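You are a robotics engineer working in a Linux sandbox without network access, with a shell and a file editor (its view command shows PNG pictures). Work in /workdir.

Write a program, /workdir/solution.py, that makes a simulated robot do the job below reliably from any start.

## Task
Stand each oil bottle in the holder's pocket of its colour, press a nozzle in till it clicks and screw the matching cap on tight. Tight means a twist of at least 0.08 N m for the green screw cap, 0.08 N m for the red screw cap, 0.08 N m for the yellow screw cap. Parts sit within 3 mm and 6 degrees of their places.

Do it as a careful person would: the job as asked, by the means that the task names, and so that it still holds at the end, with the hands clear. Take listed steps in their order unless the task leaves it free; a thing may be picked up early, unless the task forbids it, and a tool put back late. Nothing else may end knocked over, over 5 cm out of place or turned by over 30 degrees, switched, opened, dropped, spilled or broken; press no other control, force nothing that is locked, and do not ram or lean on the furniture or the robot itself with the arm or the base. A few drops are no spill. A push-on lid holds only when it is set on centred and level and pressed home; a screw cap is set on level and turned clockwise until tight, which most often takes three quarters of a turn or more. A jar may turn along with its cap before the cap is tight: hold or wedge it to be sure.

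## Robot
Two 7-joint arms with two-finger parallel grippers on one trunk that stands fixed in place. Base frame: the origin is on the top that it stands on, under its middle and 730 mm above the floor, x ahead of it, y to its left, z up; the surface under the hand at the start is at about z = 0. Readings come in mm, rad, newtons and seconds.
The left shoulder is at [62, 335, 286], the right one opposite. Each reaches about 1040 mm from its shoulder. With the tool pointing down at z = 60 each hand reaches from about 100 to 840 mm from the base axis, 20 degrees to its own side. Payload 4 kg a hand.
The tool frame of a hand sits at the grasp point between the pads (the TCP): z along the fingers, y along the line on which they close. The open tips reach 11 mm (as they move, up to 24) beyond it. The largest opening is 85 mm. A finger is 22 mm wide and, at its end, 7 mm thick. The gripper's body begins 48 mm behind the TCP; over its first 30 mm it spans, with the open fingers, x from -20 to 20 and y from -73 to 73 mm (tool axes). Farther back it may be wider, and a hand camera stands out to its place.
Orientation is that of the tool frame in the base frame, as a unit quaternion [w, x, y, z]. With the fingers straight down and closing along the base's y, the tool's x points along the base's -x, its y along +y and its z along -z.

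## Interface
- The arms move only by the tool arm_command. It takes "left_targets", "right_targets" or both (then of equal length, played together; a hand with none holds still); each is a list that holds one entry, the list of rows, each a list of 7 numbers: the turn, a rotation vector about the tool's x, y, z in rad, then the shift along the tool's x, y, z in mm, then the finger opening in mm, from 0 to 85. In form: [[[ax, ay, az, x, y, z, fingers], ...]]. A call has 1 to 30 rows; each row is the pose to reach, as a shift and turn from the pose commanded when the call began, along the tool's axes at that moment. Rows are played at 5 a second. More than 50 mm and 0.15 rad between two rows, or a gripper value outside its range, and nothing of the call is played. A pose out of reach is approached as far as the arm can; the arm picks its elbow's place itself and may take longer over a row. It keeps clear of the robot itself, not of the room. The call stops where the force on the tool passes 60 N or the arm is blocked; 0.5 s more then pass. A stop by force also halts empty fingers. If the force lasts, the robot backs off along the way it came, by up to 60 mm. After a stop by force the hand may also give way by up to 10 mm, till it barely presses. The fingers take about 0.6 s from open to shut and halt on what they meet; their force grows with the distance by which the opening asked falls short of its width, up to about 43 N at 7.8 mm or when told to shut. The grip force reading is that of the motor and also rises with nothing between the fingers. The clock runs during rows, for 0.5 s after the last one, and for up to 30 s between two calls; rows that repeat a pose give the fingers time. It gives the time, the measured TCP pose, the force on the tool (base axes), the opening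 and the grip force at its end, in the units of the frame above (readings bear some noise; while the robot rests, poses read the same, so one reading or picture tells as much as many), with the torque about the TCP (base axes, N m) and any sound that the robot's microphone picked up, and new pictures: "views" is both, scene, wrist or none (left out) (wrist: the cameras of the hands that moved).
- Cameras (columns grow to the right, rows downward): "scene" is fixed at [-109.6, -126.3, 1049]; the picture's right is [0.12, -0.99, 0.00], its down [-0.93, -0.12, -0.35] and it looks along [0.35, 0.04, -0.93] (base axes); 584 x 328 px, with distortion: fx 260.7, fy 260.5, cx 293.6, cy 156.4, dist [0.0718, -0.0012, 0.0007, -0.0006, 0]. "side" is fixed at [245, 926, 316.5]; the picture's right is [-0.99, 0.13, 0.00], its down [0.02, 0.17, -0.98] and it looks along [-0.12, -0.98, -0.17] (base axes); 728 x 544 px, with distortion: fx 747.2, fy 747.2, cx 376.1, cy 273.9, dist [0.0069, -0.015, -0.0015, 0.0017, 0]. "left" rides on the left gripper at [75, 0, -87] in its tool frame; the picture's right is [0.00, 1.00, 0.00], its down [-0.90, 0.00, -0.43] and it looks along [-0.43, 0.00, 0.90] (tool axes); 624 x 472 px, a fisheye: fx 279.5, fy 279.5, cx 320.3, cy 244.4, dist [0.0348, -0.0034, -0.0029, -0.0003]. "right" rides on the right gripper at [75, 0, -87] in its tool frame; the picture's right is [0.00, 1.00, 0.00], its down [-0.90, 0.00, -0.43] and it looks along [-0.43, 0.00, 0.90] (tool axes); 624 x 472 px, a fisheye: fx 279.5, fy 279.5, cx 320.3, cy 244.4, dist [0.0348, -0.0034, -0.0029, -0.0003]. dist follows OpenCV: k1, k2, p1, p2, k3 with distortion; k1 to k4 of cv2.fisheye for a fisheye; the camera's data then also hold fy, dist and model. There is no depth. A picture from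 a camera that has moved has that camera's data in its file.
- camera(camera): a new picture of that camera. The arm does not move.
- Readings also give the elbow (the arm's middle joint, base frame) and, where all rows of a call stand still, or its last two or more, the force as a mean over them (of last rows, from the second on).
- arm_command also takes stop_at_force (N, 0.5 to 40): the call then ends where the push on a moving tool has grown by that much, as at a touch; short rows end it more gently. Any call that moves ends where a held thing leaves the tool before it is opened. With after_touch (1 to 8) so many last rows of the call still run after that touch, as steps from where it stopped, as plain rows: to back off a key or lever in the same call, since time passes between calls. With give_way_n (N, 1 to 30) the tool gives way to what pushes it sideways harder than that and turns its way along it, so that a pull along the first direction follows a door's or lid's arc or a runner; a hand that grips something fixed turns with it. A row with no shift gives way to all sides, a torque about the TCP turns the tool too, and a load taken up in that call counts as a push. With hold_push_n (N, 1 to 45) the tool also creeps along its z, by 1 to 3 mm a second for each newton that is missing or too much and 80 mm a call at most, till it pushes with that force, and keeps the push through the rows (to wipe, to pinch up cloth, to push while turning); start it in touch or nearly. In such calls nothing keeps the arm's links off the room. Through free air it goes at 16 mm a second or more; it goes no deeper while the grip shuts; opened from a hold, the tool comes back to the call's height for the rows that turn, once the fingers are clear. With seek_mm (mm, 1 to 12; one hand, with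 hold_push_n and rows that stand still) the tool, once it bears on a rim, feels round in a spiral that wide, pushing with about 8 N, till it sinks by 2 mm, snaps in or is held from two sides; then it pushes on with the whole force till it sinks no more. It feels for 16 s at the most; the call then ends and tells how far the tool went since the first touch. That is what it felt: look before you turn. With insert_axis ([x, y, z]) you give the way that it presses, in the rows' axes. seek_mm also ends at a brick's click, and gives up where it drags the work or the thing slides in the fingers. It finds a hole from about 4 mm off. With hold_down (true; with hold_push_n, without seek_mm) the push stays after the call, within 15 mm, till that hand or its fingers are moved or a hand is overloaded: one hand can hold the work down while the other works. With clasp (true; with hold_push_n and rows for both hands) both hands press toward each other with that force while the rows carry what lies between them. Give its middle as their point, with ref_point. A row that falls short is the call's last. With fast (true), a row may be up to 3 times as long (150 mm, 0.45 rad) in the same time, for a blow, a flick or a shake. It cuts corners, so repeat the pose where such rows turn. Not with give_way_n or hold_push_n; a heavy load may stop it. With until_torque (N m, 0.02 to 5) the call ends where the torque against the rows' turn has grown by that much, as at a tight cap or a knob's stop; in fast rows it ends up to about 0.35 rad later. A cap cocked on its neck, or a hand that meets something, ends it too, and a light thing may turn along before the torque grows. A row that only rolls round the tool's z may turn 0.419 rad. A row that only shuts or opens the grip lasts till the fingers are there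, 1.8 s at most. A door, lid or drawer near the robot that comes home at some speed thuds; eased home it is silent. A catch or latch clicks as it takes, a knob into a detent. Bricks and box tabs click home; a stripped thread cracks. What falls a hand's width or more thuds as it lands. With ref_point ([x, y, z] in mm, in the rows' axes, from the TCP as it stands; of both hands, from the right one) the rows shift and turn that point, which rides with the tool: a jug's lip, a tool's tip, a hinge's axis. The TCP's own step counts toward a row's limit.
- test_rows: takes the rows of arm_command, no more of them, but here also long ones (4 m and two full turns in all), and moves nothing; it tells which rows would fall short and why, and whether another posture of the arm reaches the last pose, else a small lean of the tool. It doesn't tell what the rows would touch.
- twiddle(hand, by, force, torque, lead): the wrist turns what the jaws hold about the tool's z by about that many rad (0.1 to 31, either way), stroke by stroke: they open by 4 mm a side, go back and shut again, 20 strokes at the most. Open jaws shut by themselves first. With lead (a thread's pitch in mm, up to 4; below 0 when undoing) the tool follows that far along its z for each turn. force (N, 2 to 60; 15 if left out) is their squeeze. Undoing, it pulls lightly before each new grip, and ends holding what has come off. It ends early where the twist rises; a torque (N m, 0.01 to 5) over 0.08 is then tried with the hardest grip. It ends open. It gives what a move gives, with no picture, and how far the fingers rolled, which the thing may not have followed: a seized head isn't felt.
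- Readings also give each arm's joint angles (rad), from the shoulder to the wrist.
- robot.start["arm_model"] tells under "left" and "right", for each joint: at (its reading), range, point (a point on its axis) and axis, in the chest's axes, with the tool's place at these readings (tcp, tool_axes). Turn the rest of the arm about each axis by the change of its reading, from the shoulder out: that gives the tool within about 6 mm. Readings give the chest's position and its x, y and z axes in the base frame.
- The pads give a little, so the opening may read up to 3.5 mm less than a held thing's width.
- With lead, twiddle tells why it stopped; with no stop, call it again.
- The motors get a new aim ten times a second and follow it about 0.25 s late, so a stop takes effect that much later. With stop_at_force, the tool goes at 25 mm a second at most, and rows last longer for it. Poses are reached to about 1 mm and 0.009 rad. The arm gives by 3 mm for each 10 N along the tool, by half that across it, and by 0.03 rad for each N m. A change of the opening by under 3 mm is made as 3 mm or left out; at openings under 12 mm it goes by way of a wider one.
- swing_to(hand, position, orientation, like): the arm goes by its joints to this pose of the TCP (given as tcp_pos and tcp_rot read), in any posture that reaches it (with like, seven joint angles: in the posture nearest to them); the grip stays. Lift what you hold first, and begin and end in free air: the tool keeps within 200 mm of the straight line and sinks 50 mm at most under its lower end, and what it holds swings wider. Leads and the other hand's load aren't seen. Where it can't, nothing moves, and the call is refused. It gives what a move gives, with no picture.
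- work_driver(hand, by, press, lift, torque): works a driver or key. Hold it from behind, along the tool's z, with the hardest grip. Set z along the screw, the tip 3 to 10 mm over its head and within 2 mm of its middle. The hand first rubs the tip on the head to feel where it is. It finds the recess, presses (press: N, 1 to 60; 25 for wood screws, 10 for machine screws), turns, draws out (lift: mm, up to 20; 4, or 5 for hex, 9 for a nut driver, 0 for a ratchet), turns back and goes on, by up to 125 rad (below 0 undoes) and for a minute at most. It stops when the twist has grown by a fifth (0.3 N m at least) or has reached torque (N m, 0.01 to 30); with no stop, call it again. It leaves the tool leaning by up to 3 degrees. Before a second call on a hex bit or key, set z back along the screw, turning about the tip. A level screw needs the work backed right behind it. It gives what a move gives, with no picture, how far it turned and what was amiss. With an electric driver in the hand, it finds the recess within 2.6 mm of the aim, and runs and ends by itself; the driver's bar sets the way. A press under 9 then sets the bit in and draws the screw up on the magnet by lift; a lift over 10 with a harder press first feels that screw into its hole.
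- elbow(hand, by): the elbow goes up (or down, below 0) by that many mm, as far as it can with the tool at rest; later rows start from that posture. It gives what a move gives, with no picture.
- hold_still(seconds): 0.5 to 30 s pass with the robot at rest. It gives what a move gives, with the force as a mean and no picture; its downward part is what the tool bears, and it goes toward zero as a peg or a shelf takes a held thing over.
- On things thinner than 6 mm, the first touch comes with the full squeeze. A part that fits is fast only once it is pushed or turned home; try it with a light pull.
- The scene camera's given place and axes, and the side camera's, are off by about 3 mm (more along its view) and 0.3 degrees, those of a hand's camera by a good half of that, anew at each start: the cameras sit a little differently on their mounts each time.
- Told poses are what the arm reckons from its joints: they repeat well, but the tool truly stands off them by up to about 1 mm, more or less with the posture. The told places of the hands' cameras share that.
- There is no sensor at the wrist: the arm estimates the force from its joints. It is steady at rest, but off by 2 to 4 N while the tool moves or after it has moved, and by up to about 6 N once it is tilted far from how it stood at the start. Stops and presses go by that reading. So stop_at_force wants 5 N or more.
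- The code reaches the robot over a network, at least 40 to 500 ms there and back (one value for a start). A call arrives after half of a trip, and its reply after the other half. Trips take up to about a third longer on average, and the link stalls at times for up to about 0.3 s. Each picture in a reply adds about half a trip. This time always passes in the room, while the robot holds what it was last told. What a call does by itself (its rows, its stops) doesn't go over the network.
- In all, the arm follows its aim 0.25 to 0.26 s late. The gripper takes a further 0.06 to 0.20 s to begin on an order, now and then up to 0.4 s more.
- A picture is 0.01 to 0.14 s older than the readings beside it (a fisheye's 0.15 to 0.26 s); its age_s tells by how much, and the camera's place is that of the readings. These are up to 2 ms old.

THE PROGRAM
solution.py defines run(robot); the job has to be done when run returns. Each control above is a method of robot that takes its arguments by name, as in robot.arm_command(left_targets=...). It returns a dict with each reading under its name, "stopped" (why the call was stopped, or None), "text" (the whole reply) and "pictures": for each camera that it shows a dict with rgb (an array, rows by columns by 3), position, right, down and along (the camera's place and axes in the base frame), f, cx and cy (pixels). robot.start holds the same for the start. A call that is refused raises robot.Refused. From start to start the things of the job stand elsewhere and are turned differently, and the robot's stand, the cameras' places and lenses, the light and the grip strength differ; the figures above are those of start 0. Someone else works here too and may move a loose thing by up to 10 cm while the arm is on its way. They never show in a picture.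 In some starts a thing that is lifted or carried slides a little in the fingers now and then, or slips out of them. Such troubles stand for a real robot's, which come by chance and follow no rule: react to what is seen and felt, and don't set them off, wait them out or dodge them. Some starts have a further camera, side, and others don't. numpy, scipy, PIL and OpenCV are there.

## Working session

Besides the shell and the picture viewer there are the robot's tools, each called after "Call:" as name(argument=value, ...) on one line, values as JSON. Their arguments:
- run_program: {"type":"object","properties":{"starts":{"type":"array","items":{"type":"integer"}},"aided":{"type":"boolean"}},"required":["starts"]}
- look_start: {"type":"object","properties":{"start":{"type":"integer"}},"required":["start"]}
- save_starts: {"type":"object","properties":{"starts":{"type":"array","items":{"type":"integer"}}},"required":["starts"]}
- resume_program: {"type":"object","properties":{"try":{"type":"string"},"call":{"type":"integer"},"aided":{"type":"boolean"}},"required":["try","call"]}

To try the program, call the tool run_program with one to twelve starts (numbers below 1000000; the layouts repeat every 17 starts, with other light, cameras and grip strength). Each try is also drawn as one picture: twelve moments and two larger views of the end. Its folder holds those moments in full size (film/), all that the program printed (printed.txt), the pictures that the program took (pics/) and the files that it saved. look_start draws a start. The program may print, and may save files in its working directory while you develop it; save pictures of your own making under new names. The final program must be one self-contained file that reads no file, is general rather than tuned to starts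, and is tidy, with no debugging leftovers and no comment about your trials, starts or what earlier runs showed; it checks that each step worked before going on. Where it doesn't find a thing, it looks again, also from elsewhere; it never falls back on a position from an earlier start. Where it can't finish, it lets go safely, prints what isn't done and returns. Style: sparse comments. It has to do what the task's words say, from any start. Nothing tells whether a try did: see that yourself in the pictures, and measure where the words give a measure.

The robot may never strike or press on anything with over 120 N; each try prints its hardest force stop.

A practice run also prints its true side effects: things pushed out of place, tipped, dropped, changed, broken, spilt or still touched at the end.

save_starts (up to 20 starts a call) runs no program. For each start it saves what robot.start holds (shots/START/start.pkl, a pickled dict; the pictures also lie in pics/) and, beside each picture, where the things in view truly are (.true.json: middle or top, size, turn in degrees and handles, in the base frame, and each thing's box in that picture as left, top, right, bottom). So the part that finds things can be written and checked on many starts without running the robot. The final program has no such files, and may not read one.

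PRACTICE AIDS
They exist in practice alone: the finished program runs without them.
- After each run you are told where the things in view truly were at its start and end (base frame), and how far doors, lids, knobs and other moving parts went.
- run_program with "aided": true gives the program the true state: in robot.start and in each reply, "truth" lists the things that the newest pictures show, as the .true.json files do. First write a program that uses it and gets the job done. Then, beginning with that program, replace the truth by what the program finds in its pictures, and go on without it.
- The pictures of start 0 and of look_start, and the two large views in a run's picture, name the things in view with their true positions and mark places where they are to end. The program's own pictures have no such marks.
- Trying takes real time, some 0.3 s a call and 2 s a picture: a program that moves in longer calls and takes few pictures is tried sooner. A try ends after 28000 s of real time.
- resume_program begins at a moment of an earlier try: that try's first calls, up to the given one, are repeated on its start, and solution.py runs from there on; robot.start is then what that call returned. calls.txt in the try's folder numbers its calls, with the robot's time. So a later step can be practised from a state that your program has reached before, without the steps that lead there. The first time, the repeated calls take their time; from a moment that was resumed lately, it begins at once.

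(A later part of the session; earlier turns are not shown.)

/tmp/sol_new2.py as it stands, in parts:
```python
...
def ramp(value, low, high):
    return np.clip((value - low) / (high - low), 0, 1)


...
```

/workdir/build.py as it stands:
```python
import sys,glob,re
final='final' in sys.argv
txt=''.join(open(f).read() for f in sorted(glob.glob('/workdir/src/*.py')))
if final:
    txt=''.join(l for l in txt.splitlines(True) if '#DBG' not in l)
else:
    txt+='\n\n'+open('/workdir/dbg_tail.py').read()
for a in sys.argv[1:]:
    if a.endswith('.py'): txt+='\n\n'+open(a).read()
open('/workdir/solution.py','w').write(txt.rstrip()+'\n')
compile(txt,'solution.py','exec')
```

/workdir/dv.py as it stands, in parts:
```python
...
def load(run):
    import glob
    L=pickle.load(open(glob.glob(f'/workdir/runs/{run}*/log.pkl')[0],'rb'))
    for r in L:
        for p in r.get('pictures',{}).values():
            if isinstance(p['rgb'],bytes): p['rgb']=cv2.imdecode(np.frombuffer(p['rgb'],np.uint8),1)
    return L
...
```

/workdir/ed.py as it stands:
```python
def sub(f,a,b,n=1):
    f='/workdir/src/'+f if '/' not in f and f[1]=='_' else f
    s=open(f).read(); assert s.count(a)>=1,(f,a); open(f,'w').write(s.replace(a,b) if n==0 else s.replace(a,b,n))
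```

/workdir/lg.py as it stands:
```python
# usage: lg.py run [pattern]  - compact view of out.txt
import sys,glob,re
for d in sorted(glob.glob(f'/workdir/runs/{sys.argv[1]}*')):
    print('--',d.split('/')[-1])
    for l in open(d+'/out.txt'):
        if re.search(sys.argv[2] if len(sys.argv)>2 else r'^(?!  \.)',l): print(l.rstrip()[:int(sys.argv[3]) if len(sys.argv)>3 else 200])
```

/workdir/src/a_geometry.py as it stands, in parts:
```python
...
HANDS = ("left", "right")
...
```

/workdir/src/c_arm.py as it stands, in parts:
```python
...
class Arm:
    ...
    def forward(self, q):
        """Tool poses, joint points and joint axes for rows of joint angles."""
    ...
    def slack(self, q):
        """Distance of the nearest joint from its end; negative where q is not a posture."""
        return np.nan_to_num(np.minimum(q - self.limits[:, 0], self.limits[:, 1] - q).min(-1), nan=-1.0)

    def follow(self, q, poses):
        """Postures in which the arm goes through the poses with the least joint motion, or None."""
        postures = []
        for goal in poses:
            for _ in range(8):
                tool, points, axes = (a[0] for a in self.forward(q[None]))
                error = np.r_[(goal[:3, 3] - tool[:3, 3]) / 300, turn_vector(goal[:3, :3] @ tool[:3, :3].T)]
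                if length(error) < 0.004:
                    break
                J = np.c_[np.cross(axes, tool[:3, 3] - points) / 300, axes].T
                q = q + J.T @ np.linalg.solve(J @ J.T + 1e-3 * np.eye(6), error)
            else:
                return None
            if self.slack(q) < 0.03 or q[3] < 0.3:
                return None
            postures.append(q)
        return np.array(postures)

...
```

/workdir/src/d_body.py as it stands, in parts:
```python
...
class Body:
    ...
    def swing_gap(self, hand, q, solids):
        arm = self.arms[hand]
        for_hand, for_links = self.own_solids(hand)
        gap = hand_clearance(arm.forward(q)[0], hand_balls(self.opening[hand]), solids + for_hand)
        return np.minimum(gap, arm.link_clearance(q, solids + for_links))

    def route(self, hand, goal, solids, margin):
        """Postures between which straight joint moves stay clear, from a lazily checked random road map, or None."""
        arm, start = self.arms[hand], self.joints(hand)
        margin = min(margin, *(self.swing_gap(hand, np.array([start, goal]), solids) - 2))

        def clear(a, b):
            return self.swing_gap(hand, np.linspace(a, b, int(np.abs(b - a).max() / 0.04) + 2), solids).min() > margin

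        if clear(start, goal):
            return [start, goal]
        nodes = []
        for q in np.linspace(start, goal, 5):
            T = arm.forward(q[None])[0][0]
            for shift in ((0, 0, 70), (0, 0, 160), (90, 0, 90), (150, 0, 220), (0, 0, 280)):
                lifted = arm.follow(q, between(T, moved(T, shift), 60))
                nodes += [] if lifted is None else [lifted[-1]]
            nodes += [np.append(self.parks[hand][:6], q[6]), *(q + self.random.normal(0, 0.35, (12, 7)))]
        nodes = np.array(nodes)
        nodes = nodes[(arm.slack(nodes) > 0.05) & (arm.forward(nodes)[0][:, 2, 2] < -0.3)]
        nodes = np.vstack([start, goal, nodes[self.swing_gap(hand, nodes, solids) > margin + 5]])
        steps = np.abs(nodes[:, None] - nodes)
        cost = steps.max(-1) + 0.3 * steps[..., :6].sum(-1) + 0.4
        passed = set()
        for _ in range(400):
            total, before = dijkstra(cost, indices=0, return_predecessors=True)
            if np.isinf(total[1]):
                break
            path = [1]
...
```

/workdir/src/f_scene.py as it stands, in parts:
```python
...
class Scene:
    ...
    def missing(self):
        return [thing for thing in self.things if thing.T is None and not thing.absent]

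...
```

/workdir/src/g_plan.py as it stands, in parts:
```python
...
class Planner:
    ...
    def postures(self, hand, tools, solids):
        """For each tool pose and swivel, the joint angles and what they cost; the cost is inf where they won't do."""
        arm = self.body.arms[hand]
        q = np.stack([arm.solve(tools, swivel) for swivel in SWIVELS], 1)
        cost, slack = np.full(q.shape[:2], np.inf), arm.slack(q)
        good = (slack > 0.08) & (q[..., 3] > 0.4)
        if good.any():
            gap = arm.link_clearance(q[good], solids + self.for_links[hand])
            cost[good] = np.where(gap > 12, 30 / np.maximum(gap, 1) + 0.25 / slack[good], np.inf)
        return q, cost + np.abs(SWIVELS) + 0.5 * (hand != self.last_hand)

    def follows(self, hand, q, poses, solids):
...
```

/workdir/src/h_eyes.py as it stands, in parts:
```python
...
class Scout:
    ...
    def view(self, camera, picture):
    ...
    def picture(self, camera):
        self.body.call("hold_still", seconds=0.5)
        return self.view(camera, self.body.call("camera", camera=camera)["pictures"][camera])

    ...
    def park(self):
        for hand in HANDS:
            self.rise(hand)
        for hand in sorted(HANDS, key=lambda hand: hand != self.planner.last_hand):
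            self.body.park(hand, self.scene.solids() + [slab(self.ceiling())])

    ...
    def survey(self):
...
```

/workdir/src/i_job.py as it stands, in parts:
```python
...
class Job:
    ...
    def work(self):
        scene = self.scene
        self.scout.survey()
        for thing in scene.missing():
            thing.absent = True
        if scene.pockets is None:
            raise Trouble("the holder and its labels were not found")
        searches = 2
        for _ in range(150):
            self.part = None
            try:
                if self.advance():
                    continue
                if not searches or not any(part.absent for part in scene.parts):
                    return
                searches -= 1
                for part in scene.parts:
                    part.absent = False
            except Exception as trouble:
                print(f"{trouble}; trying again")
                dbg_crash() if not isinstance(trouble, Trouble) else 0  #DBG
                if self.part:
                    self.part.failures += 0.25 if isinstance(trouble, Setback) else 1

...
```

```bash
cd /workdir && python3 - <<'EOF'
import json,glob
for n in range(17):
    ts={}
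    for f in glob.glob(f'shots/{n}/pics/*.true.json')+glob.glob(f'shots/{n}/*.true.json'):
        d=json.load(open(f))
        for t in (d if isinstance(d,list) else d.get('things',[])):
            ts[t['name']+str([round(x) for x in t.get('centre',t.get('top',[0,0,0]))][:2])]=t
    parts=[t['centre'] for t in ts.values() if any(k in t['name'] for k in ('bottle','cap','nozzle')) and 'stand' not in t['name']]
    oth=[k for k,t in ts.items() if not any(k in t['name'] for k in ('bottle','cap','nozzle')) or 'stand' in t['name']]
    print(n,len(parts),'x',round(min(p[0] for p in parts)),round(max(p[0] for p in parts)),'y',round(min(p[1] for p in parts)),round(max(p[1] for p in parts)),oth)
EOF
grep -h "found white leaflet\|found white holder" runs/036_*/out.txt runs/026_*/out.txt | head -50
```

```text
0 9 x 52 377 y -260 322 ['leaflet[453, -2]', 'nozzle stand[255, -235]', 'spare carton[300, -550]']
1 9 x 109 740 y -319 61 ['leaflet[461, 245]', 'nozzle stand[685, 5]']
2 9 x 103 381 y -304 300 ['leaflet[548, -81]', 'spare carton[350, -700]', 'nozzle stand[305, -385]']
3 9 x 74 370 y -275 247 ['leaflet[549, -22]', 'nozzle stand[305, -285]']
4 9 x 86 389 y -265 446 ['leaflet[548, 52]', 'nozzle stand[305, -185]']
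5 9 x 22 347 y -319 498 ['leaflet[496, 70]', 'nozzle stand[305, -185]']
6 9 x 75 406 y -101 428 ['leaflet[555, 110]', 'nozzle stand[305, -135]']
7 9 x 168 395 y 6 370 ['leaflet[543, 240]', 'nozzle stand[305, -85]']
8 9 x 59 314 y -182 328 ['leaflet[487, 131]', 'nozzle stand[255, -135]']
9 9 x 113 393 y -344 82 ['leaflet[555, -32]', 'spare carton[350, -600]', 'nozzle stand[305, -285]']
10 9 x 63 416 y -295 216 ['leaflet[555, -31]', 'nozzle stand[305, -285]', 'spare carton[350, -600]']
11 9 x 39 434 y 12 486 ['leaflet[555, 279]', 'nozzle stand[305, -85]']
12 9 x 45 414 y -154 311 ['leaflet[505, 228]', 'nozzle stand[255, -135]']
13 9 x 58 354 y -101 440 ['leaflet[548, 268]', 'nozzle stand[305, -85]']
14 9 x 15 351 y -235 410 ['leaflet[443, 129]', 'nozzle stand[255, -235]']
15 9 x 61 316 y -216 315 ['leaflet[497, 2]', 'nozzle stand[305, -285]', 'spare carton[350, -600]']
16 9 x 90 372 y -180 328 ['leaflet[542, 27]', 'nozzle stand[305, -185]']
  # found white leaflet [549.4 -79.7 132.5] [0. 0. 1.] 0.74 1.6
  # found white holder [ 259.4 -120.9   20.5] [0. 0. 1.] 0.89 1.3
  # found white leaflet [539.1 -23.3 132.5] [0. 0. 1.] 0.88 0.9
  # found white holder [259.4 -21.6  20.5] [0. 0. 1.] 0.86 1.3
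  # found white leaflet [545.5  56.3 132.5] [0. 0. 1.] 0.87 1.0
  # found white holder [260.1  81.2  20.5] [0. 0. 1.] 0.87 1.2
  # found white leaflet [497.8  68.2 132.5] [0. 0. 1.] 0.86 0.8
  # found white holder [259.1  79.2  20.5] [0. 0. 1.] 0.83 1.3
  # found white leaflet [556.6 108.2 132.5] [0. 0. 1.] 0.81 1.1
  # found white holder [260.  129.9  20.5] [0. 0. 1.] 0.82 1.0
  # found white leaflet [546.1 236.4 132.5] [0. 0. 1.] 0.9 1.2
  # found white holder [257.8 178.1  20.5] [0. 0. 1.] 0.82 1.5
  # found white leaflet [489.7 129.4 132.5] [0. 0. 1.] 0.84 0.9
  # found white holder [208.9 132.9  20.5] [0. 0. 1.] 0.83 1.1
  # found white leaflet [549.2 -27.3 132.5] [0. 0. 1.] 0.85 1.0
  # found white holder [257.9 -19.3  20.5] [0. 0. 1.] 0.77 1.3
  # found white leaflet [463.2 245.9 132.5] [0. 0. 1.] 0.84 0.8
  # found white holder [419.3 -39.8  20.5] [0. 0. 1.] 0.88 1.3
  # found white leaflet [495.9  66.1 132.5] [0. 0. 1.] 0.85 1.0
  # found white holder [259.4  79.5  20.5] [0. 0. 1.] 0.83 1.3
  # found white leaflet [549.7 -34.6 132.5] [0. 0. 1.] 0.81 1.0
  # found white holder [259.1 -20.7  20.5] [0. 0. 1.] 0.79 1.3
  # found white leaflet [456.4 254.9 132.5] [0. 0. 1.] 0.86 0.8
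  # found white holder [420.8 -40.2  20.5] [0. 0. 1.] 0.85 1.3
  # found white leaflet [444.6   1.4 132.5] [0. 0. 1.] 0.84 1.0
  # found white holder [208.2  30.7  20.5] [0. 0. 1.] 0.82 1.3
  # found white leaflet [463.3 239.1 132.5] [0. 0. 1.] 0.81 1.0
  # found white holder [421.1 -38.7  20.5] [0. 0. 1.] 0.9 1.3
  # found white leaflet [488.2  67.8 132.5] [0. 0. 1.] 0.79 0.7
  # found white holder [259.4  80.3  20.5] [0. 0. 1.] 0.85 1.2
  # found white leaflet [558.1 -38.9 132.5] [0. 0. 1.] 0.69 1.0
  # found white holder [259.5 -20.6  20.5] [0. 0. 1.] 0.88 1.3
  # found white leaflet [553.4 279.8 132.5] [0. 0. 1.] 0.84 1.0
  # found white holder [263.2 181.5  20.5] [0. 0. 1.] 0.6 0.6
  # found white leaflet [506.1 227.6 132.5] [0. 0. 1.] 0.87 1.0
  # found white holder [208.3 129.8  20.5] [0. 0. 1.] 0.86 1.3
  # found white leaflet [548.3 269.1 132.5] [0. 0. 1.] 0.97 0.7
  # found white holder [259.8 180.8  20.5] [0. 0. 1.] 0.87 1.4
  # found white leaflet [441.  126.1 132.5] [0. 0. 1.] 0.92 1.0
  # found white holder [209.9  30.2  20.5] [0. 0. 1.] 0.85 1.3
  # found white leaflet [498.7  11.2 132.5] [0. 0. 1.] 0.98 0.7
  # found white holder [259.4 -19.8  20.5] [0. 0. 1.] 0.76 1.3
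  # found white leaflet [548.4  20.5 132.5] [0. 0. 1.] 0.93 0.6
  # found white holder [258.3  80.6  20.5] [0. 0. 1.] 0.81 1.3
  # found white leaflet [739.7 678.6 132.5] [0. 0. 1.] 0.47 0.6
  # found white holder [420.4 -40.9  20.5] [0. 0. 1.] 0.89 1.3
```

```bash
cd /workdir && cat > p2.py <<'EOF'
from ed import sub
sub('c_arm.py', '''    def follow(self, q, poses):
''', '''    def span(self, q):
        """How far the arm stands out to the side, where a wall may be."""
        tool, points, _ = self.forward(q)
        return np.abs(np.c_[tool[:, 1, 3], points[:, :, 1]]).max(1)

    def follow(self, q, poses):
''')
sub('d_body.py', '''        margin = min(margin, *(self.swing_gap(hand, np.array([start, goal]), solids) - 2))

        def clear(a, b):
            return self.swing_gap(hand, np.linspace(a, b, int(np.abs(b - a).max() / 0.04) + 2), solids).min() > margin
''', '''        margin = min(margin, *(self.swing_gap(hand, np.array([start, goal]), solids) - 2))
        span = max(630, *(arm.span(np.array([start, goal])) + 30))

        def clear(a, b):
            q = np.linspace(a, b, int(np.abs(b - a).max() / 0.04) + 2)
            return arm.span(q).max() < span and self.swing_gap(hand, q, solids).min() > margin
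''')
sub('d_body.py', '''        nodes = nodes[(arm.slack(nodes) > 0.05) & (arm.forward(nodes)[0][:, 2, 2] < -0.3)]
''', '''        nodes = nodes[(arm.slack(nodes) > 0.05) & (arm.forward(nodes)[0][:, 2, 2] < -0.3) & (arm.span(nodes) < span)]
''')
sub('g_plan.py', '''            cost[good] = np.where(gap > 12, 30 / np.maximum(gap, 1) + 0.25 / slack[good], np.inf)
''', '''            cost[good] = np.where(gap > 12, 30 / np.maximum(gap, 1) + 0.25 / slack[good], np.inf)
            cost[good] += 5 * ramp(arm.span(q[good]), 600, 700)
''')
EOF
python3 p2.py; grep -n "survey" src/*.py; python3 lg.py 036_start124 "can't make|test_rows|no way|did not get|=====" | cut -c1-420 | head -60
```

```text
src/h_eyes.py:141:    def survey(self):
src/i_job.py:463:        self.scout.survey()
-- 036_start124
  # ===== green bottle right to white holder tilts 10 10
  # ===== red bottle left to white holder tilts 30 30
  # ===== yellow bottle right to white holder tilts 0 0
  # ===== white nozzle right to green bottle tilts 16 80
  # ===== white nozzle left to red bottle tilts 20 70
  # ===== white nozzle left to None tilts 61 61
  # test_rows left hand would fall short: row 7 (row 7: the arm would meet the robot's body; short by 7.0 mm and 0.0 rad; another posture of the arm reaches the last pose)
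the left arm can't make that move; trying again
no way to take the white nozzle; trying again
  # ===== white nozzle left to yellow bottle tilts 60 30
  # ===== white nozzle left to None tilts 61 61
  # test_rows left hand would fall short: row 7 (row 7: the arm would meet the robot's body; short by 7.0 mm and 0.0 rad; another posture of the arm reaches the last pose)
the left arm can't make that move; trying again
  # ===== white nozzle left to None tilts 51 51
the left hand did not get to the white nozzle; trying again
  # ===== white nozzle right to None tilts 51 51
  # test_rows right hand would fall short: row 9 (row 9: the arm would meet the robot's body; short by 7.0 mm and 0.0 rad; another posture of the arm reaches the last pose)
the right arm can't make that move; trying again
  # ===== white nozzle left to None tilts 30 30
  # test_rows left hand would fall short: row 9 (row 9: the arm would meet the robot's body; short by 10.0 mm and 0.0 rad; another posture of the arm reaches the last pose)
the left arm can't make that move; trying again
  # ===== white nozzle left to None tilts 45 45
  # ===== white nozzle left to yellow bottle tilts 10 80
  # ===== green cap left to green bottle tilts 40 50
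  # ===== red cap left to red bottle tilts 40 50
  # ===== yellow cap left to None tilts 0 0
  # ===== yellow cap left to yellow bottle tilts 50 40
```

```bash
cd /workdir && grep -n "did not get" -B14 -A6 runs/036_start124/out.txt | cut -c1-230; grep -n "found.*\(nozzle\|carton\)" runs/036_start124/out.txt | head -20;  python3 lg.py 036_start141 "can't make|test_rows|no way|did not get|=====" | cut -c1-220 | head -60; python3 lg.py 036_start128 "can't make|test_rows|no way|did not get|=====" | cut -c1-220 | head -60;  python3 lg.py 036_start145 "can't make|test_rows|no way|did not get|=====" | cut -c1-220 | head -60
```

```text
205-  .[211] t477.8 swing_to left  p[220.0, -259.0, 210.2] tilt61 F[-2.4, -2.3, 1.5] w30.4/0.1 dq 0.03  
206-  .[214] t481.6 arm_command left  p[219.9, -259.0, 210.2] tilt61 F[-0.6, -1.1, 1.4] w30.4/0.1  
207-  # test_rows left hand would fall short: row 7 (row 7: the arm would meet the robot's body; short by 7.0 mm and 0.0 rad; another posture of the arm reaches the last pose)
208-the left arm can't make that move; trying again
209-  # ===== white nozzle left to None tilts 51 51
210-  .[215] t487.7 swing_to left  p[176.1, -241.7, 200.0] tilt58 F[-1.2, -3.5, 0.5] w30.4/0.1 dq 0.01  
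211-  .[216] t491.9 swing_to left  p[130.9, -195.8, 212.1] tilt51 F[-2.0, -0.9, 2.4] w30.4/0.1 dq 0.02  
212-  .[219] t495.9 arm_command left  p[130.8, -195.8, 211.9] tilt51 F[-1.9, -0.9, 2.0] w25.6/0.0  
213-  .[220] t498.7 arm_command left  p[145.2, -266.0, 62.8] tilt51 F[-1.1, -2.6, 0.0] w25.6/0.1  
214-  # close white nozzle 0.87 1.0 [ 0.4 -1.2  0. ] [ 0.  -1.8  0. ]
215-  .[223] t502.2 arm_command left  p[146.7, -265.2, 63.2] tilt51 F[-1.4, -3.0, -0.2] w25.6/0.1  
216-  .[224] t505.4 arm_command left {'stop_at_force': 8} p[153.9, -303.6, 31.4] tilt51 F[-1.0, -1.8, 1.6] w25.6/0.0  {'left hand out of reach, approached as far as the arm can': "row 12 (row 12: the arm would meet the robot's bod
217-  .[225] t506.7 arm_command left {'stop_at_force': 8} p[154.1, -303.6, 31.7] tilt51 F[-1.1, -1.6, 1.6] w25.6/0.0  {'left hand out of reach, approached as far as the arm can': "row 2 (row 2: the arm would meet the robot's body;
218-  .[226] t508.5 arm_command left  p[147.1, -265.9, 62.9] tilt51 F[0.9, -3.5, 1.0] w25.6/0.0  
219:the left hand did not get to the white nozzle; trying again
220-  .[227] t511.0 arm_command left  p[135.3, -197.9, 207.6] tilt51 F[2.0, -1.5, 0.4] w25.6/0.0  
221-  # found white nozzle [ 154.2 -319.5    9. ] [ 0.35 -0.94  0.  ] 0.86 1.0
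222-  # ===== white nozzle right to None tilts 51 51
223-  .[230] t521.0 swing_to left  p[324.5, -165.7, 303.6] tilt48 F[0.1, -2.0, -0.7] w25.6/0.1 dq 0.03  
224-  .[231] t527.0 swing_to left  p[502.1, 173.1, 334.9] tilt29 F[-0.8, -2.6, 2.5] w25.6/0.0 dq 0.02  
225-  .[232] t532.9 swing_to left  p[294.4, 530.2, 405.6] tilt0 F[1.1, -2.8, 3.1] w25.6/0.0 dq 0.10  
7:  # found wood carton [ 351.9 -498.1  100. ] [0. 0. 1.] 0.7 1.2
16:  # found white nozzle [166.  130.3   9. ] [ 0.37 -0.93  0.  ] 0.95 1.2
17:  # found white nozzle [169.9 -69.2   9. ] [ 0.57 -0.82  0.  ] 0.92 1.2
18:  # found white nozzle [ 154.2 -320.     9. ] [ 0.37 -0.93  0.  ] 0.8 1.2
199:  # found white nozzle [ 154.4 -317.4    9. ] [-0.15  0.99  0.  ] 0.72 0.6
221:  # found white nozzle [ 154.2 -319.5    9. ] [ 0.35 -0.94  0.  ] 0.86 1.0
-- 036_start141
  # ===== green bottle right to white holder tilts 10 10
  # ===== red bottle left to white holder tilts 30 30
  # ===== yellow bottle right to white holder tilts 0 0
  # ===== red bottle left to white holder tilts 50 40
  # ===== white nozzle left to green bottle tilts 20 70
  # ===== white nozzle right to red bottle tilts 10 80
  # ===== white nozzle left to None tilts 51 51
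  # test_rows left hand would fall short: row 10 (row 10: the arm would meet the robot's body; short by 11.0 mm and 0.0 rad; another posture of the arm reaches the last pose)
the left arm can't make that move; trying again
  # ===== white nozzle left to None tilts 30 30
  # test_rows left hand would fall short: row 9 (row 9: the arm would meet the robot's body; short by 10.0 mm and 0.0 rad; another posture of the arm reaches the last pose)
the left arm can't make that move; trying again
  # ===== white nozzle left to None tilts 45 45
  # ===== white nozzle left to yellow bottle tilts 10 80
  # ===== green cap left to green bottle tilts 40 50
  # ===== red cap left to red bottle tilts 40 50
  # ===== yellow cap left to None tilts 0 0
  # ===== yellow cap left to yellow bottle tilts 50 40
-- 036_start128
  # ===== green bottle left to white holder tilts 20 20
  # ===== red bottle left to white holder tilts 10 10
  # ===== yellow bottle left to white holder tilts 10 10
  # ===== white nozzle left to green bottle tilts 20 70
  # ===== white nozzle left to red bottle tilts 20 70
  # ===== white nozzle left to yellow bottle tilts 30 60
  # ===== red cap left to red bottle tilts 20 70
  # ===== yellow cap left to yellow bottle tilts 20 70
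  # ===== green cap left to None tilts 18 18
  # test_rows left hand would fall short: row 9 (row 9: the arm would meet the robot's body; short by 18.0 mm and 0.0 rad; another posture of the arm reaches the last pose)
the left arm can't make that move; trying again
  # ===== green cap left to None tilts 25 25
  # test_rows left hand would fall short: row 9 (row 9: the arm would meet the robot's body; short by 19.0 mm and 0.0 rad; another posture of the arm reaches the last pose)
the left arm can't make that move; trying again
  # ===== green cap left to None tilts 33 33
  # test_rows left hand would fall short: row 9 (row 9: the arm would meet the robot's body; short by 18.0 mm and 0.0 rad; another posture of the arm reaches the last pose)
the left arm can't make that move; trying again
  # ===== green cap left to None tilts 15 15
  # test_rows left hand would fall short: row 8, 9, 10 (row 8: the arm would meet the robot's body; short by 3.0 mm and 0.0 rad; another posture of the arm reaches the last pose)
the left arm can't make that move; trying again
  # ===== green cap left to None tilts 42 42
  # test_rows left hand would fall short: row 10 (row 10: the arm would meet the robot's body; short by 10.0 mm and 0.0 rad; another posture of the arm reaches the last pose)
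the left arm can't make that move; trying again
  # ===== green cap left to None tilts 15 15
  # ===== green cap left to green bottle tilts 10 80
-- 036_start145
  # ===== green bottle left to white holder tilts 20 20
  # ===== red bottle left to white holder tilts 10 10
  # ===== yellow bottle left to white holder tilts 10 10
  # ===== white nozzle left to green bottle tilts 20 70
  # ===== white nozzle left to red bottle tilts 20 70
  # ===== white nozzle left to yellow bottle tilts 20 70
  # ===== red cap left to red bottle tilts 20 70
  # ===== yellow cap left to yellow bottle tilts 20 70
  # ===== green cap left to None tilts 18 18
  # test_rows left hand would fall short: row 9 (row 9: the arm would meet the robot's body; short by 17.0 mm and 0.0 rad; another posture of the arm reaches the last pose)
the left arm can't make that move; trying again
  # ===== green cap left to None tilts 15 15
  # test_rows left hand would fall short: row 9 (row 9: the arm would meet the robot's body; short by 18.0 mm and 0.0 rad; another posture of the arm reaches the last pose)
the left arm can't make that move; trying again
  # ===== green cap left to None tilts 25 25
  # test_rows left hand would fall short: row 9 (row 9: the arm would meet the robot's body; short by 17.0 mm and 0.0 rad; another posture of the arm reaches the last pose)
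the left arm can't make that move; trying again
  # ===== green cap left to None tilts 33 33
  # test_rows left hand would fall short: row 9 (row 9: the arm would meet the robot's body; short by 17.0 mm and 0.0 rad; another posture of the arm reaches the last pose)
the left arm can't make that move; trying again
  # ===== green cap left to None tilts 42 42
  # test_rows left hand would fall short: row 10 (row 10: the arm would meet the robot's body; short by 8.0 mm and 0.0 rad; another posture of the arm reaches the last pose)
the left arm can't make that move; trying again
  # ===== green cap left to None tilts 15 15
  # ===== green cap left to green bottle tilts 10 80
```

```bash
cd /workdir && cat > p3.py <<'EOF'
from ed import sub
sub('h_eyes.py', '''        scene = self.scene
        for hand in HANDS:
            self.view(hand, self.body.robot.start["pictures"][hand])
        self.park()
        views = [self.picture(camera) for camera in ("scene", *HANDS)]
''', '''        """Finds all things, and which pocket has which colour."""
        scene = self.scene
        self.park()
        views = [self.picture(camera) for camera in ("scene", *HANDS)]
''')
sub('i_job.py', '''        scene = self.scene
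        self.scout.survey()
        for thing in scene.missing():
''', '''        scene = self.scene
        for hand in HANDS:
            self.scout.view(hand, self.body.robot.start["pictures"][hand])
        for _ in range(3):
            try:
                self.scout.survey()
                if scene.pockets:
                    break
            except Trouble as trouble:
                print(f"{trouble}; trying again")
        for thing in scene.missing():
''')
EOF
python3 p3.py; cat exp_resume.py; python3 lg.py 036_start137 "not yet home|push|lower|pinch" | head -60; grep -n "not yet home" -B32 runs/036_start137/out.txt | cut -c1-200 | head -70
```

```text
_run = run
def run(robot):
    pics = {h: robot.camera(camera=h)['pictures'][h] for h in HANDS}
    robot.start['pictures'] = pics
    _run(robot)
-- 036_start137
  # lower -0.0
  # lower 0.0
  # lower -0.3
  # lower 5.0
  # push 3.1 False
  # lower 2.5
  # push 4.3 True
  # lower 5.4
  # push 3.0 False
  # lower 3.0
  # push 4.5 True
  # lower 0.6
  # lower 5.4
  # push 2.5 False
  # lower 2.8
  # push 4.5 True
  # lower -0.4
  # pinch 17.9
  # pinch 17.9
  # pinch 17.9
the nozzle on the yellow bottle is not yet home; trying again
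  # lower -1.1
  # push 0.1 False
  # lower -0.3
  # pinch 17.9
  # pinch 17.9
  # pinch 17.9
the nozzle on the yellow bottle is not yet home; trying again
  # lower -1.2
  # push 0.2 False
  # lower -0.9
  # pinch 17.7
  # pinch 17.7
  # pinch 17.7
the nozzle on the yellow bottle is not yet home; trying again
  # lower -0.8
  # push 1.0 False
  # lower -1.4
  # lower -0.0
  # pinch 28.1
  # lower -0.2
  # lower -0.2
  # lower -0.5
  # pinch 28.1
  # lower -0.2
  # lower -0.7
  # lower -0.1
  # pinch 27.3
  # lower -0.2
257-  .[259] t496.9 arm_command right  p[504.5, -39.1, 163.9] tilt0 F[-2.1, -2.2, 9.6] w10.9/0.7  
258-  .[260] t498.3 arm_command right  p[504.4, -39.9, 163.6] tilt0 F[-2.2, -2.2, 12.6] w11.2/1.6  
259-  .[261] t499.7 arm_command right  p[504.7, -39.2, 163.3] tilt1 F[-2.8, -2.6, 15.9] w12.5/6.0  
260-  .[262] t501.5 arm_command right  p[504.9, -39.9, 162.4] tilt1 F[-2.6, -4.0, 19.6] w12.7/16.6  
261-  .[263] t502.9 arm_command right  p[504.6, -40.2, 162.3] tilt1 F[-1.6, -3.5, 21.7] w12.7/17.4  
262-  .[264] t504.3 arm_command right  p[504.5, -39.2, 160.0] tilt1 F[-1.1, -3.8, 21.4] w12.7/17.2  {'heard': 'snap'}
263-  .[265] t505.6 arm_command right  p[504.5, -39.7, 159.9] tilt1 F[-2.1, -4.5, 25.2] w12.7/17.8  
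264-  .[266] t507.0 arm_command right  p[504.5, -39.3, 159.9] tilt1 F[-2.2, -5.0, 28.3] w12.7/17.6  
265-  .[267] t508.3 arm_command right  p[504.5, -39.5, 159.6] tilt1 F[-3.0, -4.8, 31.2] w12.7/17.7  
266-  .[268] t509.6 arm_command right  p[504.4, -39.4, 159.6] tilt1 F[-3.2, -5.6, 34.4] w12.7/17.5  
267-  .[269] t510.6 arm_command right  p[503.8, -39.6, 159.9] tilt0 F[0.5, -1.8, 0.5] w12.7/17.7  
268-  # push 4.5 True
269-  .[270] t512.2 arm_command right  p[504.1, -39.6, 159.0] tilt0 F[0.3, -1.5, -0.4] w29.6/0.1  
270-  .[271] t513.8 arm_command right  p[503.7, -39.7, 196.1] tilt0 F[0.5, -0.7, -0.7] w29.6/0.0  
271-  .[272] t514.9 swing_to right  p[503.5, -40.2, 225.3] tilt0 F[0.5, -1.5, -0.8] w29.6/0.1 dq 0.03  
272-  .[273] t516.5 arm_command right  p[503.5, -40.2, 225.1] tilt0 F[0.4, -1.4, -0.9] w44.7/0.0  
273-  .[276] t519.8 arm_command right  p[503.5, -40.2, 225.1] tilt0 F[0.6, -1.5, -0.8] w44.7/0.1  
274-  .[277] t520.9 arm_command right  p[504.2, -39.8, 187.5] tilt0 F[-1.4, -0.3, 0.4] w44.7/0.0  
275-  .[278] t523.5 arm_command right {'stop_at_force': 6} p[504.1, -40.2, 155.1] tilt0 F[0.2, -0.3, 1.0] w44.7/0.1  
276-  # lower -0.4
277-  .[279] t525.6 arm_command right  p[504.1, -39.3, 156.1] tilt0 F[0.5, 0.1, -1.0] w44.7/0.1  
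278-  .[280] t527.4 arm_command right  p[504.1, -39.3, 155.8] tilt0 F[0.7, 0.0, -0.9] w17.9/40.0  
279-  .[281] t529.3 arm_command right  p[504.1, -39.3, 155.8] tilt0 F[0.4, 0.1, -0.9] w38.5/0.0  
280-  # pinch 17.9
281-  .[282] t532.8 arm_command right  p[503.4, -39.4, 155.2] tilt0 F[0.1, 0.1, 0.5] w38.5/0.1  
282-  .[283] t534.7 arm_command right  p[503.8, -39.5, 155.3] tilt0 F[0.0, -0.1, 0.3] w17.9/40.1  
283-  .[284] t536.2 arm_command right  p[503.8, -39.5, 155.3] tilt0 F[0.1, 0.0, 0.3] w38.5/0.1  
284-  # pinch 17.9
285-  .[285] t538.4 arm_command right  p[504.2, -39.5, 155.5] tilt0 F[-1.0, -0.6, -0.6] w38.5/0.0  
286-  .[286] t540.2 arm_command right  p[504.3, -39.5, 155.4] tilt0 F[-0.7, -0.9, -0.6] w17.9/39.8  
287-  .[287] t541.9 arm_command right  p[504.3, -39.5, 155.4] tilt0 F[-1.0, -0.7, -0.6] w38.5/0.0  
288-  # pinch 17.9
289:the nozzle on the yellow bottle is not yet home; trying again
--
291-  .[289] t544.5 swing_to right  p[503.5, -40.4, 225.0] tilt0 F[0.0, -0.9, -0.2] w38.5/0.0 dq 0.03  
292-  .[290] t546.1 arm_command right  p[503.6, -40.3, 225.0] tilt0 F[-0.3, -0.9, -0.6] w45.5/0.1  
293-  .[293] t549.8 arm_command right  p[503.5, -40.3, 225.0] tilt0 F[-0.1, -0.9, -0.6] w10.4/0.1  
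294-  .[294] t551.1 arm_command right  p[504.1, -39.8, 189.4] tilt0 F[-1.1, -0.4, 0.1] w10.4/0.1  
295-  .[295] t553.9 arm_command right {'stop_at_force': 6} p[504.4, -39.3, 160.2] tilt0 F[-1.0, -1.5, 0.8] w12.7/4.8 stopped in row 9 (right hand): the force on the tool changed by as muc 
296-  # lower -1.1
297-  .[296] t555.2 arm_command right  p[504.1, -39.5, 160.2] tilt0 F[-1.3, -0.8, 3.2] w12.7/5.3  
298-  .[297] t556.6 arm_command right  p[504.7, -39.1, 160.3] tilt0 F[-1.9, -1.8, 6.6] w12.7/5.3  
299-  .[298] t558.7 arm_command right  p[505.2, -39.1, 160.2] tilt0 F[-2.5, -1.8, 9.0] w12.5/39.1  
300-  .[299] t560.7 arm_command right  p[505.2, -39.1, 160.1] tilt0 F[-0.5, -0.4, 0.7] w12.7/17.2 stopped in row 3 (right hand): the held thing left the tool; the comma 
301-  .[300] t561.6 arm_command right  p[505.1, -39.1, 160.1] tilt0 F[-0.4, -1.0, 0.2] w12.7/17.6  
302-  # push 0.1 False
303-  .[301] t563.2 arm_command right  p[505.2, -39.2, 160.0] tilt0 F[-0.2, -0.2, -0.4] w30.4/0.0  
304-  .[302] t564.8 arm_command right  p[504.5, -39.7, 196.5] tilt0 F[0.5, -0.8, -0.6] w30.4/0.1  
305-  .[303] t566.0 swing_to right  p[503.9, -40.1, 225.6] tilt0 F[-0.7, -1.0, -0.8] w30.4/0.0 dq 0.04  
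306-  .[304] t567.5 arm_command right  p[503.9, -39.9, 225.2] tilt0 F[-1.0, -1.3, -0.4] w45.5/0.1  
307-  .[307] t570.8 arm_command right  p[503.9, -39.9, 225.2] tilt0 F[-0.9, -1.3, -0.4] w45.5/0.0  
308-  .[308] t572.0 arm_command right  p[504.3, -39.7, 187.0] tilt0 F[-0.7, -0.2, 1.2] w45.5/0.0  
309-  .[309] t574.5 arm_command right {'stop_at_force': 6} p[504.8, -39.6, 155.2] tilt0 F[0.2, -0.8, -0.1] w45.5/0.0  
310-  # lower -0.3
311-  .[310] t576.6 arm_command right  p[505.0, -40.0, 155.9] tilt0 F[-0.1, -0.6, -0.5] w45.5/0.0  
312-  .[311] t578.6 arm_command right  p[504.5, -39.4, 155.6] tilt0 F[0.0, -1.2, -0.4] w17.9/39.6  
313-  .[312] t580.5 arm_command right  p[504.5, -39.4, 155.6] tilt0 F[0.0, -1.3, -0.5] w38.5/0.0  
314-  # pinch 17.9
315-  .[313] t584.0 arm_command right  p[504.3, -39.6, 155.6] tilt0 F[-1.0, -0.7, -0.7] w38.5/0.0  
316-  .[314] t585.7 arm_command right  p[504.4, -39.7, 155.4] tilt0 F[-1.1, -0.9, -0.7] w17.9/40.1  
317-  .[315] t587.3 arm_command right  p[504.4, -39.8, 155.3] tilt0 F[-1.0, -0.8, -0.7] w38.5/0.2  
318-  # pinch 17.9
319-  .[316] t589.4 arm_command right  p[504.1, -39.2, 155.9] tilt0 F[-0.1, -1.2, 0.1] w38.5/0.0  
320-  .[317] t591.2 arm_command right  p[504.1, -39.3, 155.7] tilt0 F[0.2, -1.4, 0.2] w17.9/39.6  
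321-  .[318] t592.9 arm_command right  p[504.4, -39.8, 155.7] tilt0 F[0.0, -1.0, 0.2] w38.5/0.1  
322-  # pinch 17.9
323:the nozzle on the yellow bottle is not yet home; trying again
324-  .[319] t594.5 arm_command right  p[504.4, -39.9, 203.4] tilt0 F[-0.6, 0.5, -2.0] w38.5/0.0  
325-  .[320] t595.6 swing_to right  p[504.1, -40.3, 225.1] tilt0 F[-0.6, -0.9, -1.0] w38.5/0.2 dq 0.03  
326-  .[321] t597.1 arm_command right  p[504.1, -40.4, 225.0] tilt0 F[-0.6, -0.9, -1.1] w45.5/0.1  
```

```bash
cd /workdir && python3 build.py && cat replay.py | head -50; cat t_plan.py | head -50
```

```text
# usage: replay.py run [hook.py] - runs the run's own solution.py against its logged replies
import sys,glob,re,os,numpy as np,dv
run=glob.glob(f'/workdir/runs/{sys.argv[1]}*')[0]; L=dv.load(sys.argv[1])
G={'__name__':'sol'}; exec(compile(open(os.environ.get('SOL',run+'/solution.py')).read(),'sol','exec'),G)
calls=[l.split()[3] for l in open(run+'/calls.txt')]
bad={}; n=0; line={}
for l in open(run+'/out.txt'):
    m=re.match(r'  \.\[(\d+)\]',l)
    if m: n=int(m[1]); line[n]=l
    if l.startswith('  # test_rows'): bad[n]=bad.get(n,0)+1
class R:
    class Refused(Exception): pass
    start=dict(L[0]); k=0; last=0
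    def __getattr__(s,name):
        def f(**a):
            if name=='test_rows':
                if bad.get(R.last,0): bad[R.last]-=1; return {'text':'no'}
                return {'text':'every row is in reach'}
            if R.k+1>=len(L) or R.k>=STOP: os._exit(0)
            if L[R.k+1]['call']!=name:
                if name=='swing_to': raise R.Refused('replay')
                print('DIVERGED',R.k,name,flush=True); os._exit(1)
            if name=='swing_to' and 'DIFF' in os.environ and np.abs(np.subtract(a['position'],L[R.k+1][a['hand']+'_tcp_pos'])).max()>4: print('DIFFERS',R.k,flush=True); os._exit(1)
            R.k+=1; r=dict(L[R.k]); r['text']='out of reach' if 'out of reach' in line.get(R.k,'') else ''; r['heard']=r.get('heard','') if 'heard' in line.get(R.k,'') else ''
            if r['hand'] and name!='camera': R.last=R.k
            return r
        return f
STOP=10**9
G['dbg_call']=lambda *a:None; G['dbg']=lambda *a:None; G['dbg_slide']=lambda *a:None; G['dbg_end']=lambda j:None; G['dbg_begin']=lambda j:G.__setitem__('JOB',j)
G['R']=R; G['L']=L; np.set_printoptions(suppress=True,precision=1,linewidth=200)
if len(sys.argv)>2: exec(open(sys.argv[2]).read(),G); STOP=G.get('STOP',STOP)
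G['run'](R())
exec(open('/workdir/vv.py').read())
import os
def scene_of(s,rng):
    sc=Scene(MAST[:1]); lay=dv.layout(s); f=next((f'v/scene{k}.pkl' for k in dv.SURVEYS if k%17==s),None)
    seen=dv.pickle.load(open(f,'rb')) if f else []
    for k,c,p,y in lay:
        t=next(t for t in sc.things if t.kind==k and t.colour==c and t.T is None)
        if k in('cap','nozzle'):
            a=y*DEG+rng.integers(4)*np.pi/2
            for kk,cc,T in seen:
                if T is not None and kk==k and length(T[:2,3]-p[:2])<25 and abs(T[2,2])<.5: a=np.arctan2(T[1,2],T[0,2])+(rng.integers(2)*np.pi if k=='cap' else 0)
            t.T=resting(k,p,frame(Z,heading(a)))
        else: t.T=standing(p,y*DEG)
    sc.pockets=dict(green=-85,red=0,yellow=85); return sc
def simulate(sc,b):
    job=Job(b.robot); job.scene=sc; P=job.planner=Planner(job.body,sc); out=['']; t0=time.time()
    def move(plan):
        k=plan.pick; e=plan.goal@inverse(k.grip.T)@k.grip.tool; t=plan.thing
        out[0]+=f" {'' if plan.target else '*'}{t.kind[0]}{k.hand[0].upper()}{np.arccos(-k.grip.tool[2,2].clip(-1,1))/DEG:.0f}/{np.arccos(-e[2,2].clip(-1,1))/DEG:.0f}"
        t.T=plan.goal; t.seat=plan.target; t.done=bool(plan.target); P.last_hand=k.hand
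        if t.kind=='cap' and t.done: out[0]+=P.from_above(t.seat,155,44)[0][0]
    job.move=move; job.scout.inspect=lambda t:0
    try:
        for _ in range(20):
            if not job.advance(): break
    except Trouble as e: out[0]+=' FAIL '+str(e)
    return f'{time.time()-t0:.0f}s'+out[0]
if __name__=='__main__':
  for s in map(int,sys.argv[1:]):
    b=Body(FakeRobot(dv.pickle.load(open(f'shots/{s%17}/start.pkl','rb'))))
    print(s,simulate(scene_of(s%17,np.random.default_rng(s)),b),flush=True)
```

```bash
cd /workdir && (timeout 550 python3 t_plan.py 0 1 2 3 4 5 6 7 8 > /tmp/pa.txt 2>&1 &) ; timeout 550 python3 t_plan.py 9 10 11 12 13 14 15 16 > /tmp/pb.txt 2>&1; sleep 15; cat /tmp/pa.txt /tmp/pb.txt
```

```text
0 24s bR10/10 bR10/10 bR10/10 nR30/60 nR30/60 *cL10/10 *nL16/16 nR20/70 cL33/60l cL18/80l *cL15/15 cR25/70r
1 9s bL10/10 bL0/0 bL0/0 nL20/70 nR50/40 nR20/70 cR40/50r cR33/60r cR30/60r
2 28s *nR15/15 bR10/10 bR10/10 bL0/0 nL20/70 nR16/80 *nL10/10 nR20/70 cR33/60r cR42/50r *cL10/10 cL30/60r
3 9s bR0/0 bR0/0 bR10/10 nL20/70 nL20/70 *nL10/10 nL20/70 cR30/60r cL40/50l cL10/80r
4 8s *nL15/15 bR20/20 bR20/20 bL0/0 nL20/70 nR16/80 nL20/70 cL20/70l cR40/50r *cL20/20 cL33/60l
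5 6s bR10/10 bL30/30 bR0/0 nR10/80 nL20/70 *nL30/30 nL16/80 cL30/60l cL30/60l cL20/70l
6 6s bR20/20 bL10/10 bL0/0 nL20/70 nL20/70 *nL0/0 nL20/70 cR20/70l cR33/60r cR30/60r
7 8s bR20/20 bR0/0 bR20/20 nR20/70 nR16/80 nR20/70 cR30/60r cL40/50l cL20/70l
9 13s bL20/20 bL10/10 bL10/10 nL20/70 nR16/80 *nL0/0 nL20/70 cR50/40r cL20/70r *cL10/10 cL42/50l
10 7s bR0/0 bR0/0 bR10/10 nL20/70 *nL0/0 nL20/70 *nL16/16 nL10/80 cR20/70r cL30/60l cL30/60r
11 21s *nR15/15 bR30/30 bR10/10 bR20/20 nR10/80 nR16/80 nR20/70 cR20/70l cR30/60r *cR10/10 cL30/60l
12 17s *nR16/16 bR0/0 bR0/0 bR0/0 nR20/70 nR20/70 nR20/70 cR40/50r cR25/70r *cR10/10 cR33/60r
13 8s bL30/30 bL40/40 bL0/0 nL20/70 nR16/80 *nR10/10 nR20/70 cR40/50r cR25/70l cL25/70l
14 9s *cL30/30 bL10/10 bR0/0 bL10/10 nL20/70 nL20/70 nR16/80 cR40/50r cR33/60r cL40/50l
15 11s *cR15/15 bR10/10 bR0/0 bR10/10 nR50/40 nL20/70 *nL10/10 nL10/80 cL10/80l cL20/70l cL18/80r
16 9s *cL18/18 bR0/0 bR0/0 bR10/10 nL20/70 nL20/70 nR20/70 cL40/50l cL40/50l cL20/70l
```

```bash
cd /workdir && cat /tmp/pa.txt | tail -1; python3 build.py final && awk 'length>120' solution.py | head; grep -n "dbg\|DBG" solution.py; python3 -m pyflakes solution.py 2>&1 | head; wc -l solution.py; python3 -c "import ast;ast.parse(open('solution.py').read())" && cp solution.py final_v2.py; head -30 solution.py
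```

```text
8 43s bR0/0 bL40/40 bR10/10 nR60/30 *nR10/10 nR20/70 *nR16/16 nR20/70 cR10/80r cR30/60r cR40/50r
python3.13: No module named pyflakes
2108 solution.py
"""Stands three oil bottles in their holder, presses a nozzle into each and screws the caps on.

Lengths are in mm and angles in rad. Poses are 4x4 matrices in the base frame.
"""
import copy
import itertools
from collections import namedtuple

import cv2
import numpy as np
from scipy.ndimage import gaussian_filter1d, map_coordinates, maximum_filter
from scipy.sparse.csgraph import dijkstra
from scipy.spatial.transform import Rotation

X, Y, Z = np.eye(3)
DEG = np.pi / 180
HANDS = ("left", "right")
COLOURS = ("green", "red", "yellow")


class Trouble(Exception):
    """A step did not work; the job may go on after a fresh look."""


class Setback(Trouble):
    """A plan no longer holds, through no fault of the chosen grip."""


def other_hand(hand):
    return HANDS[hand == "left"]
```

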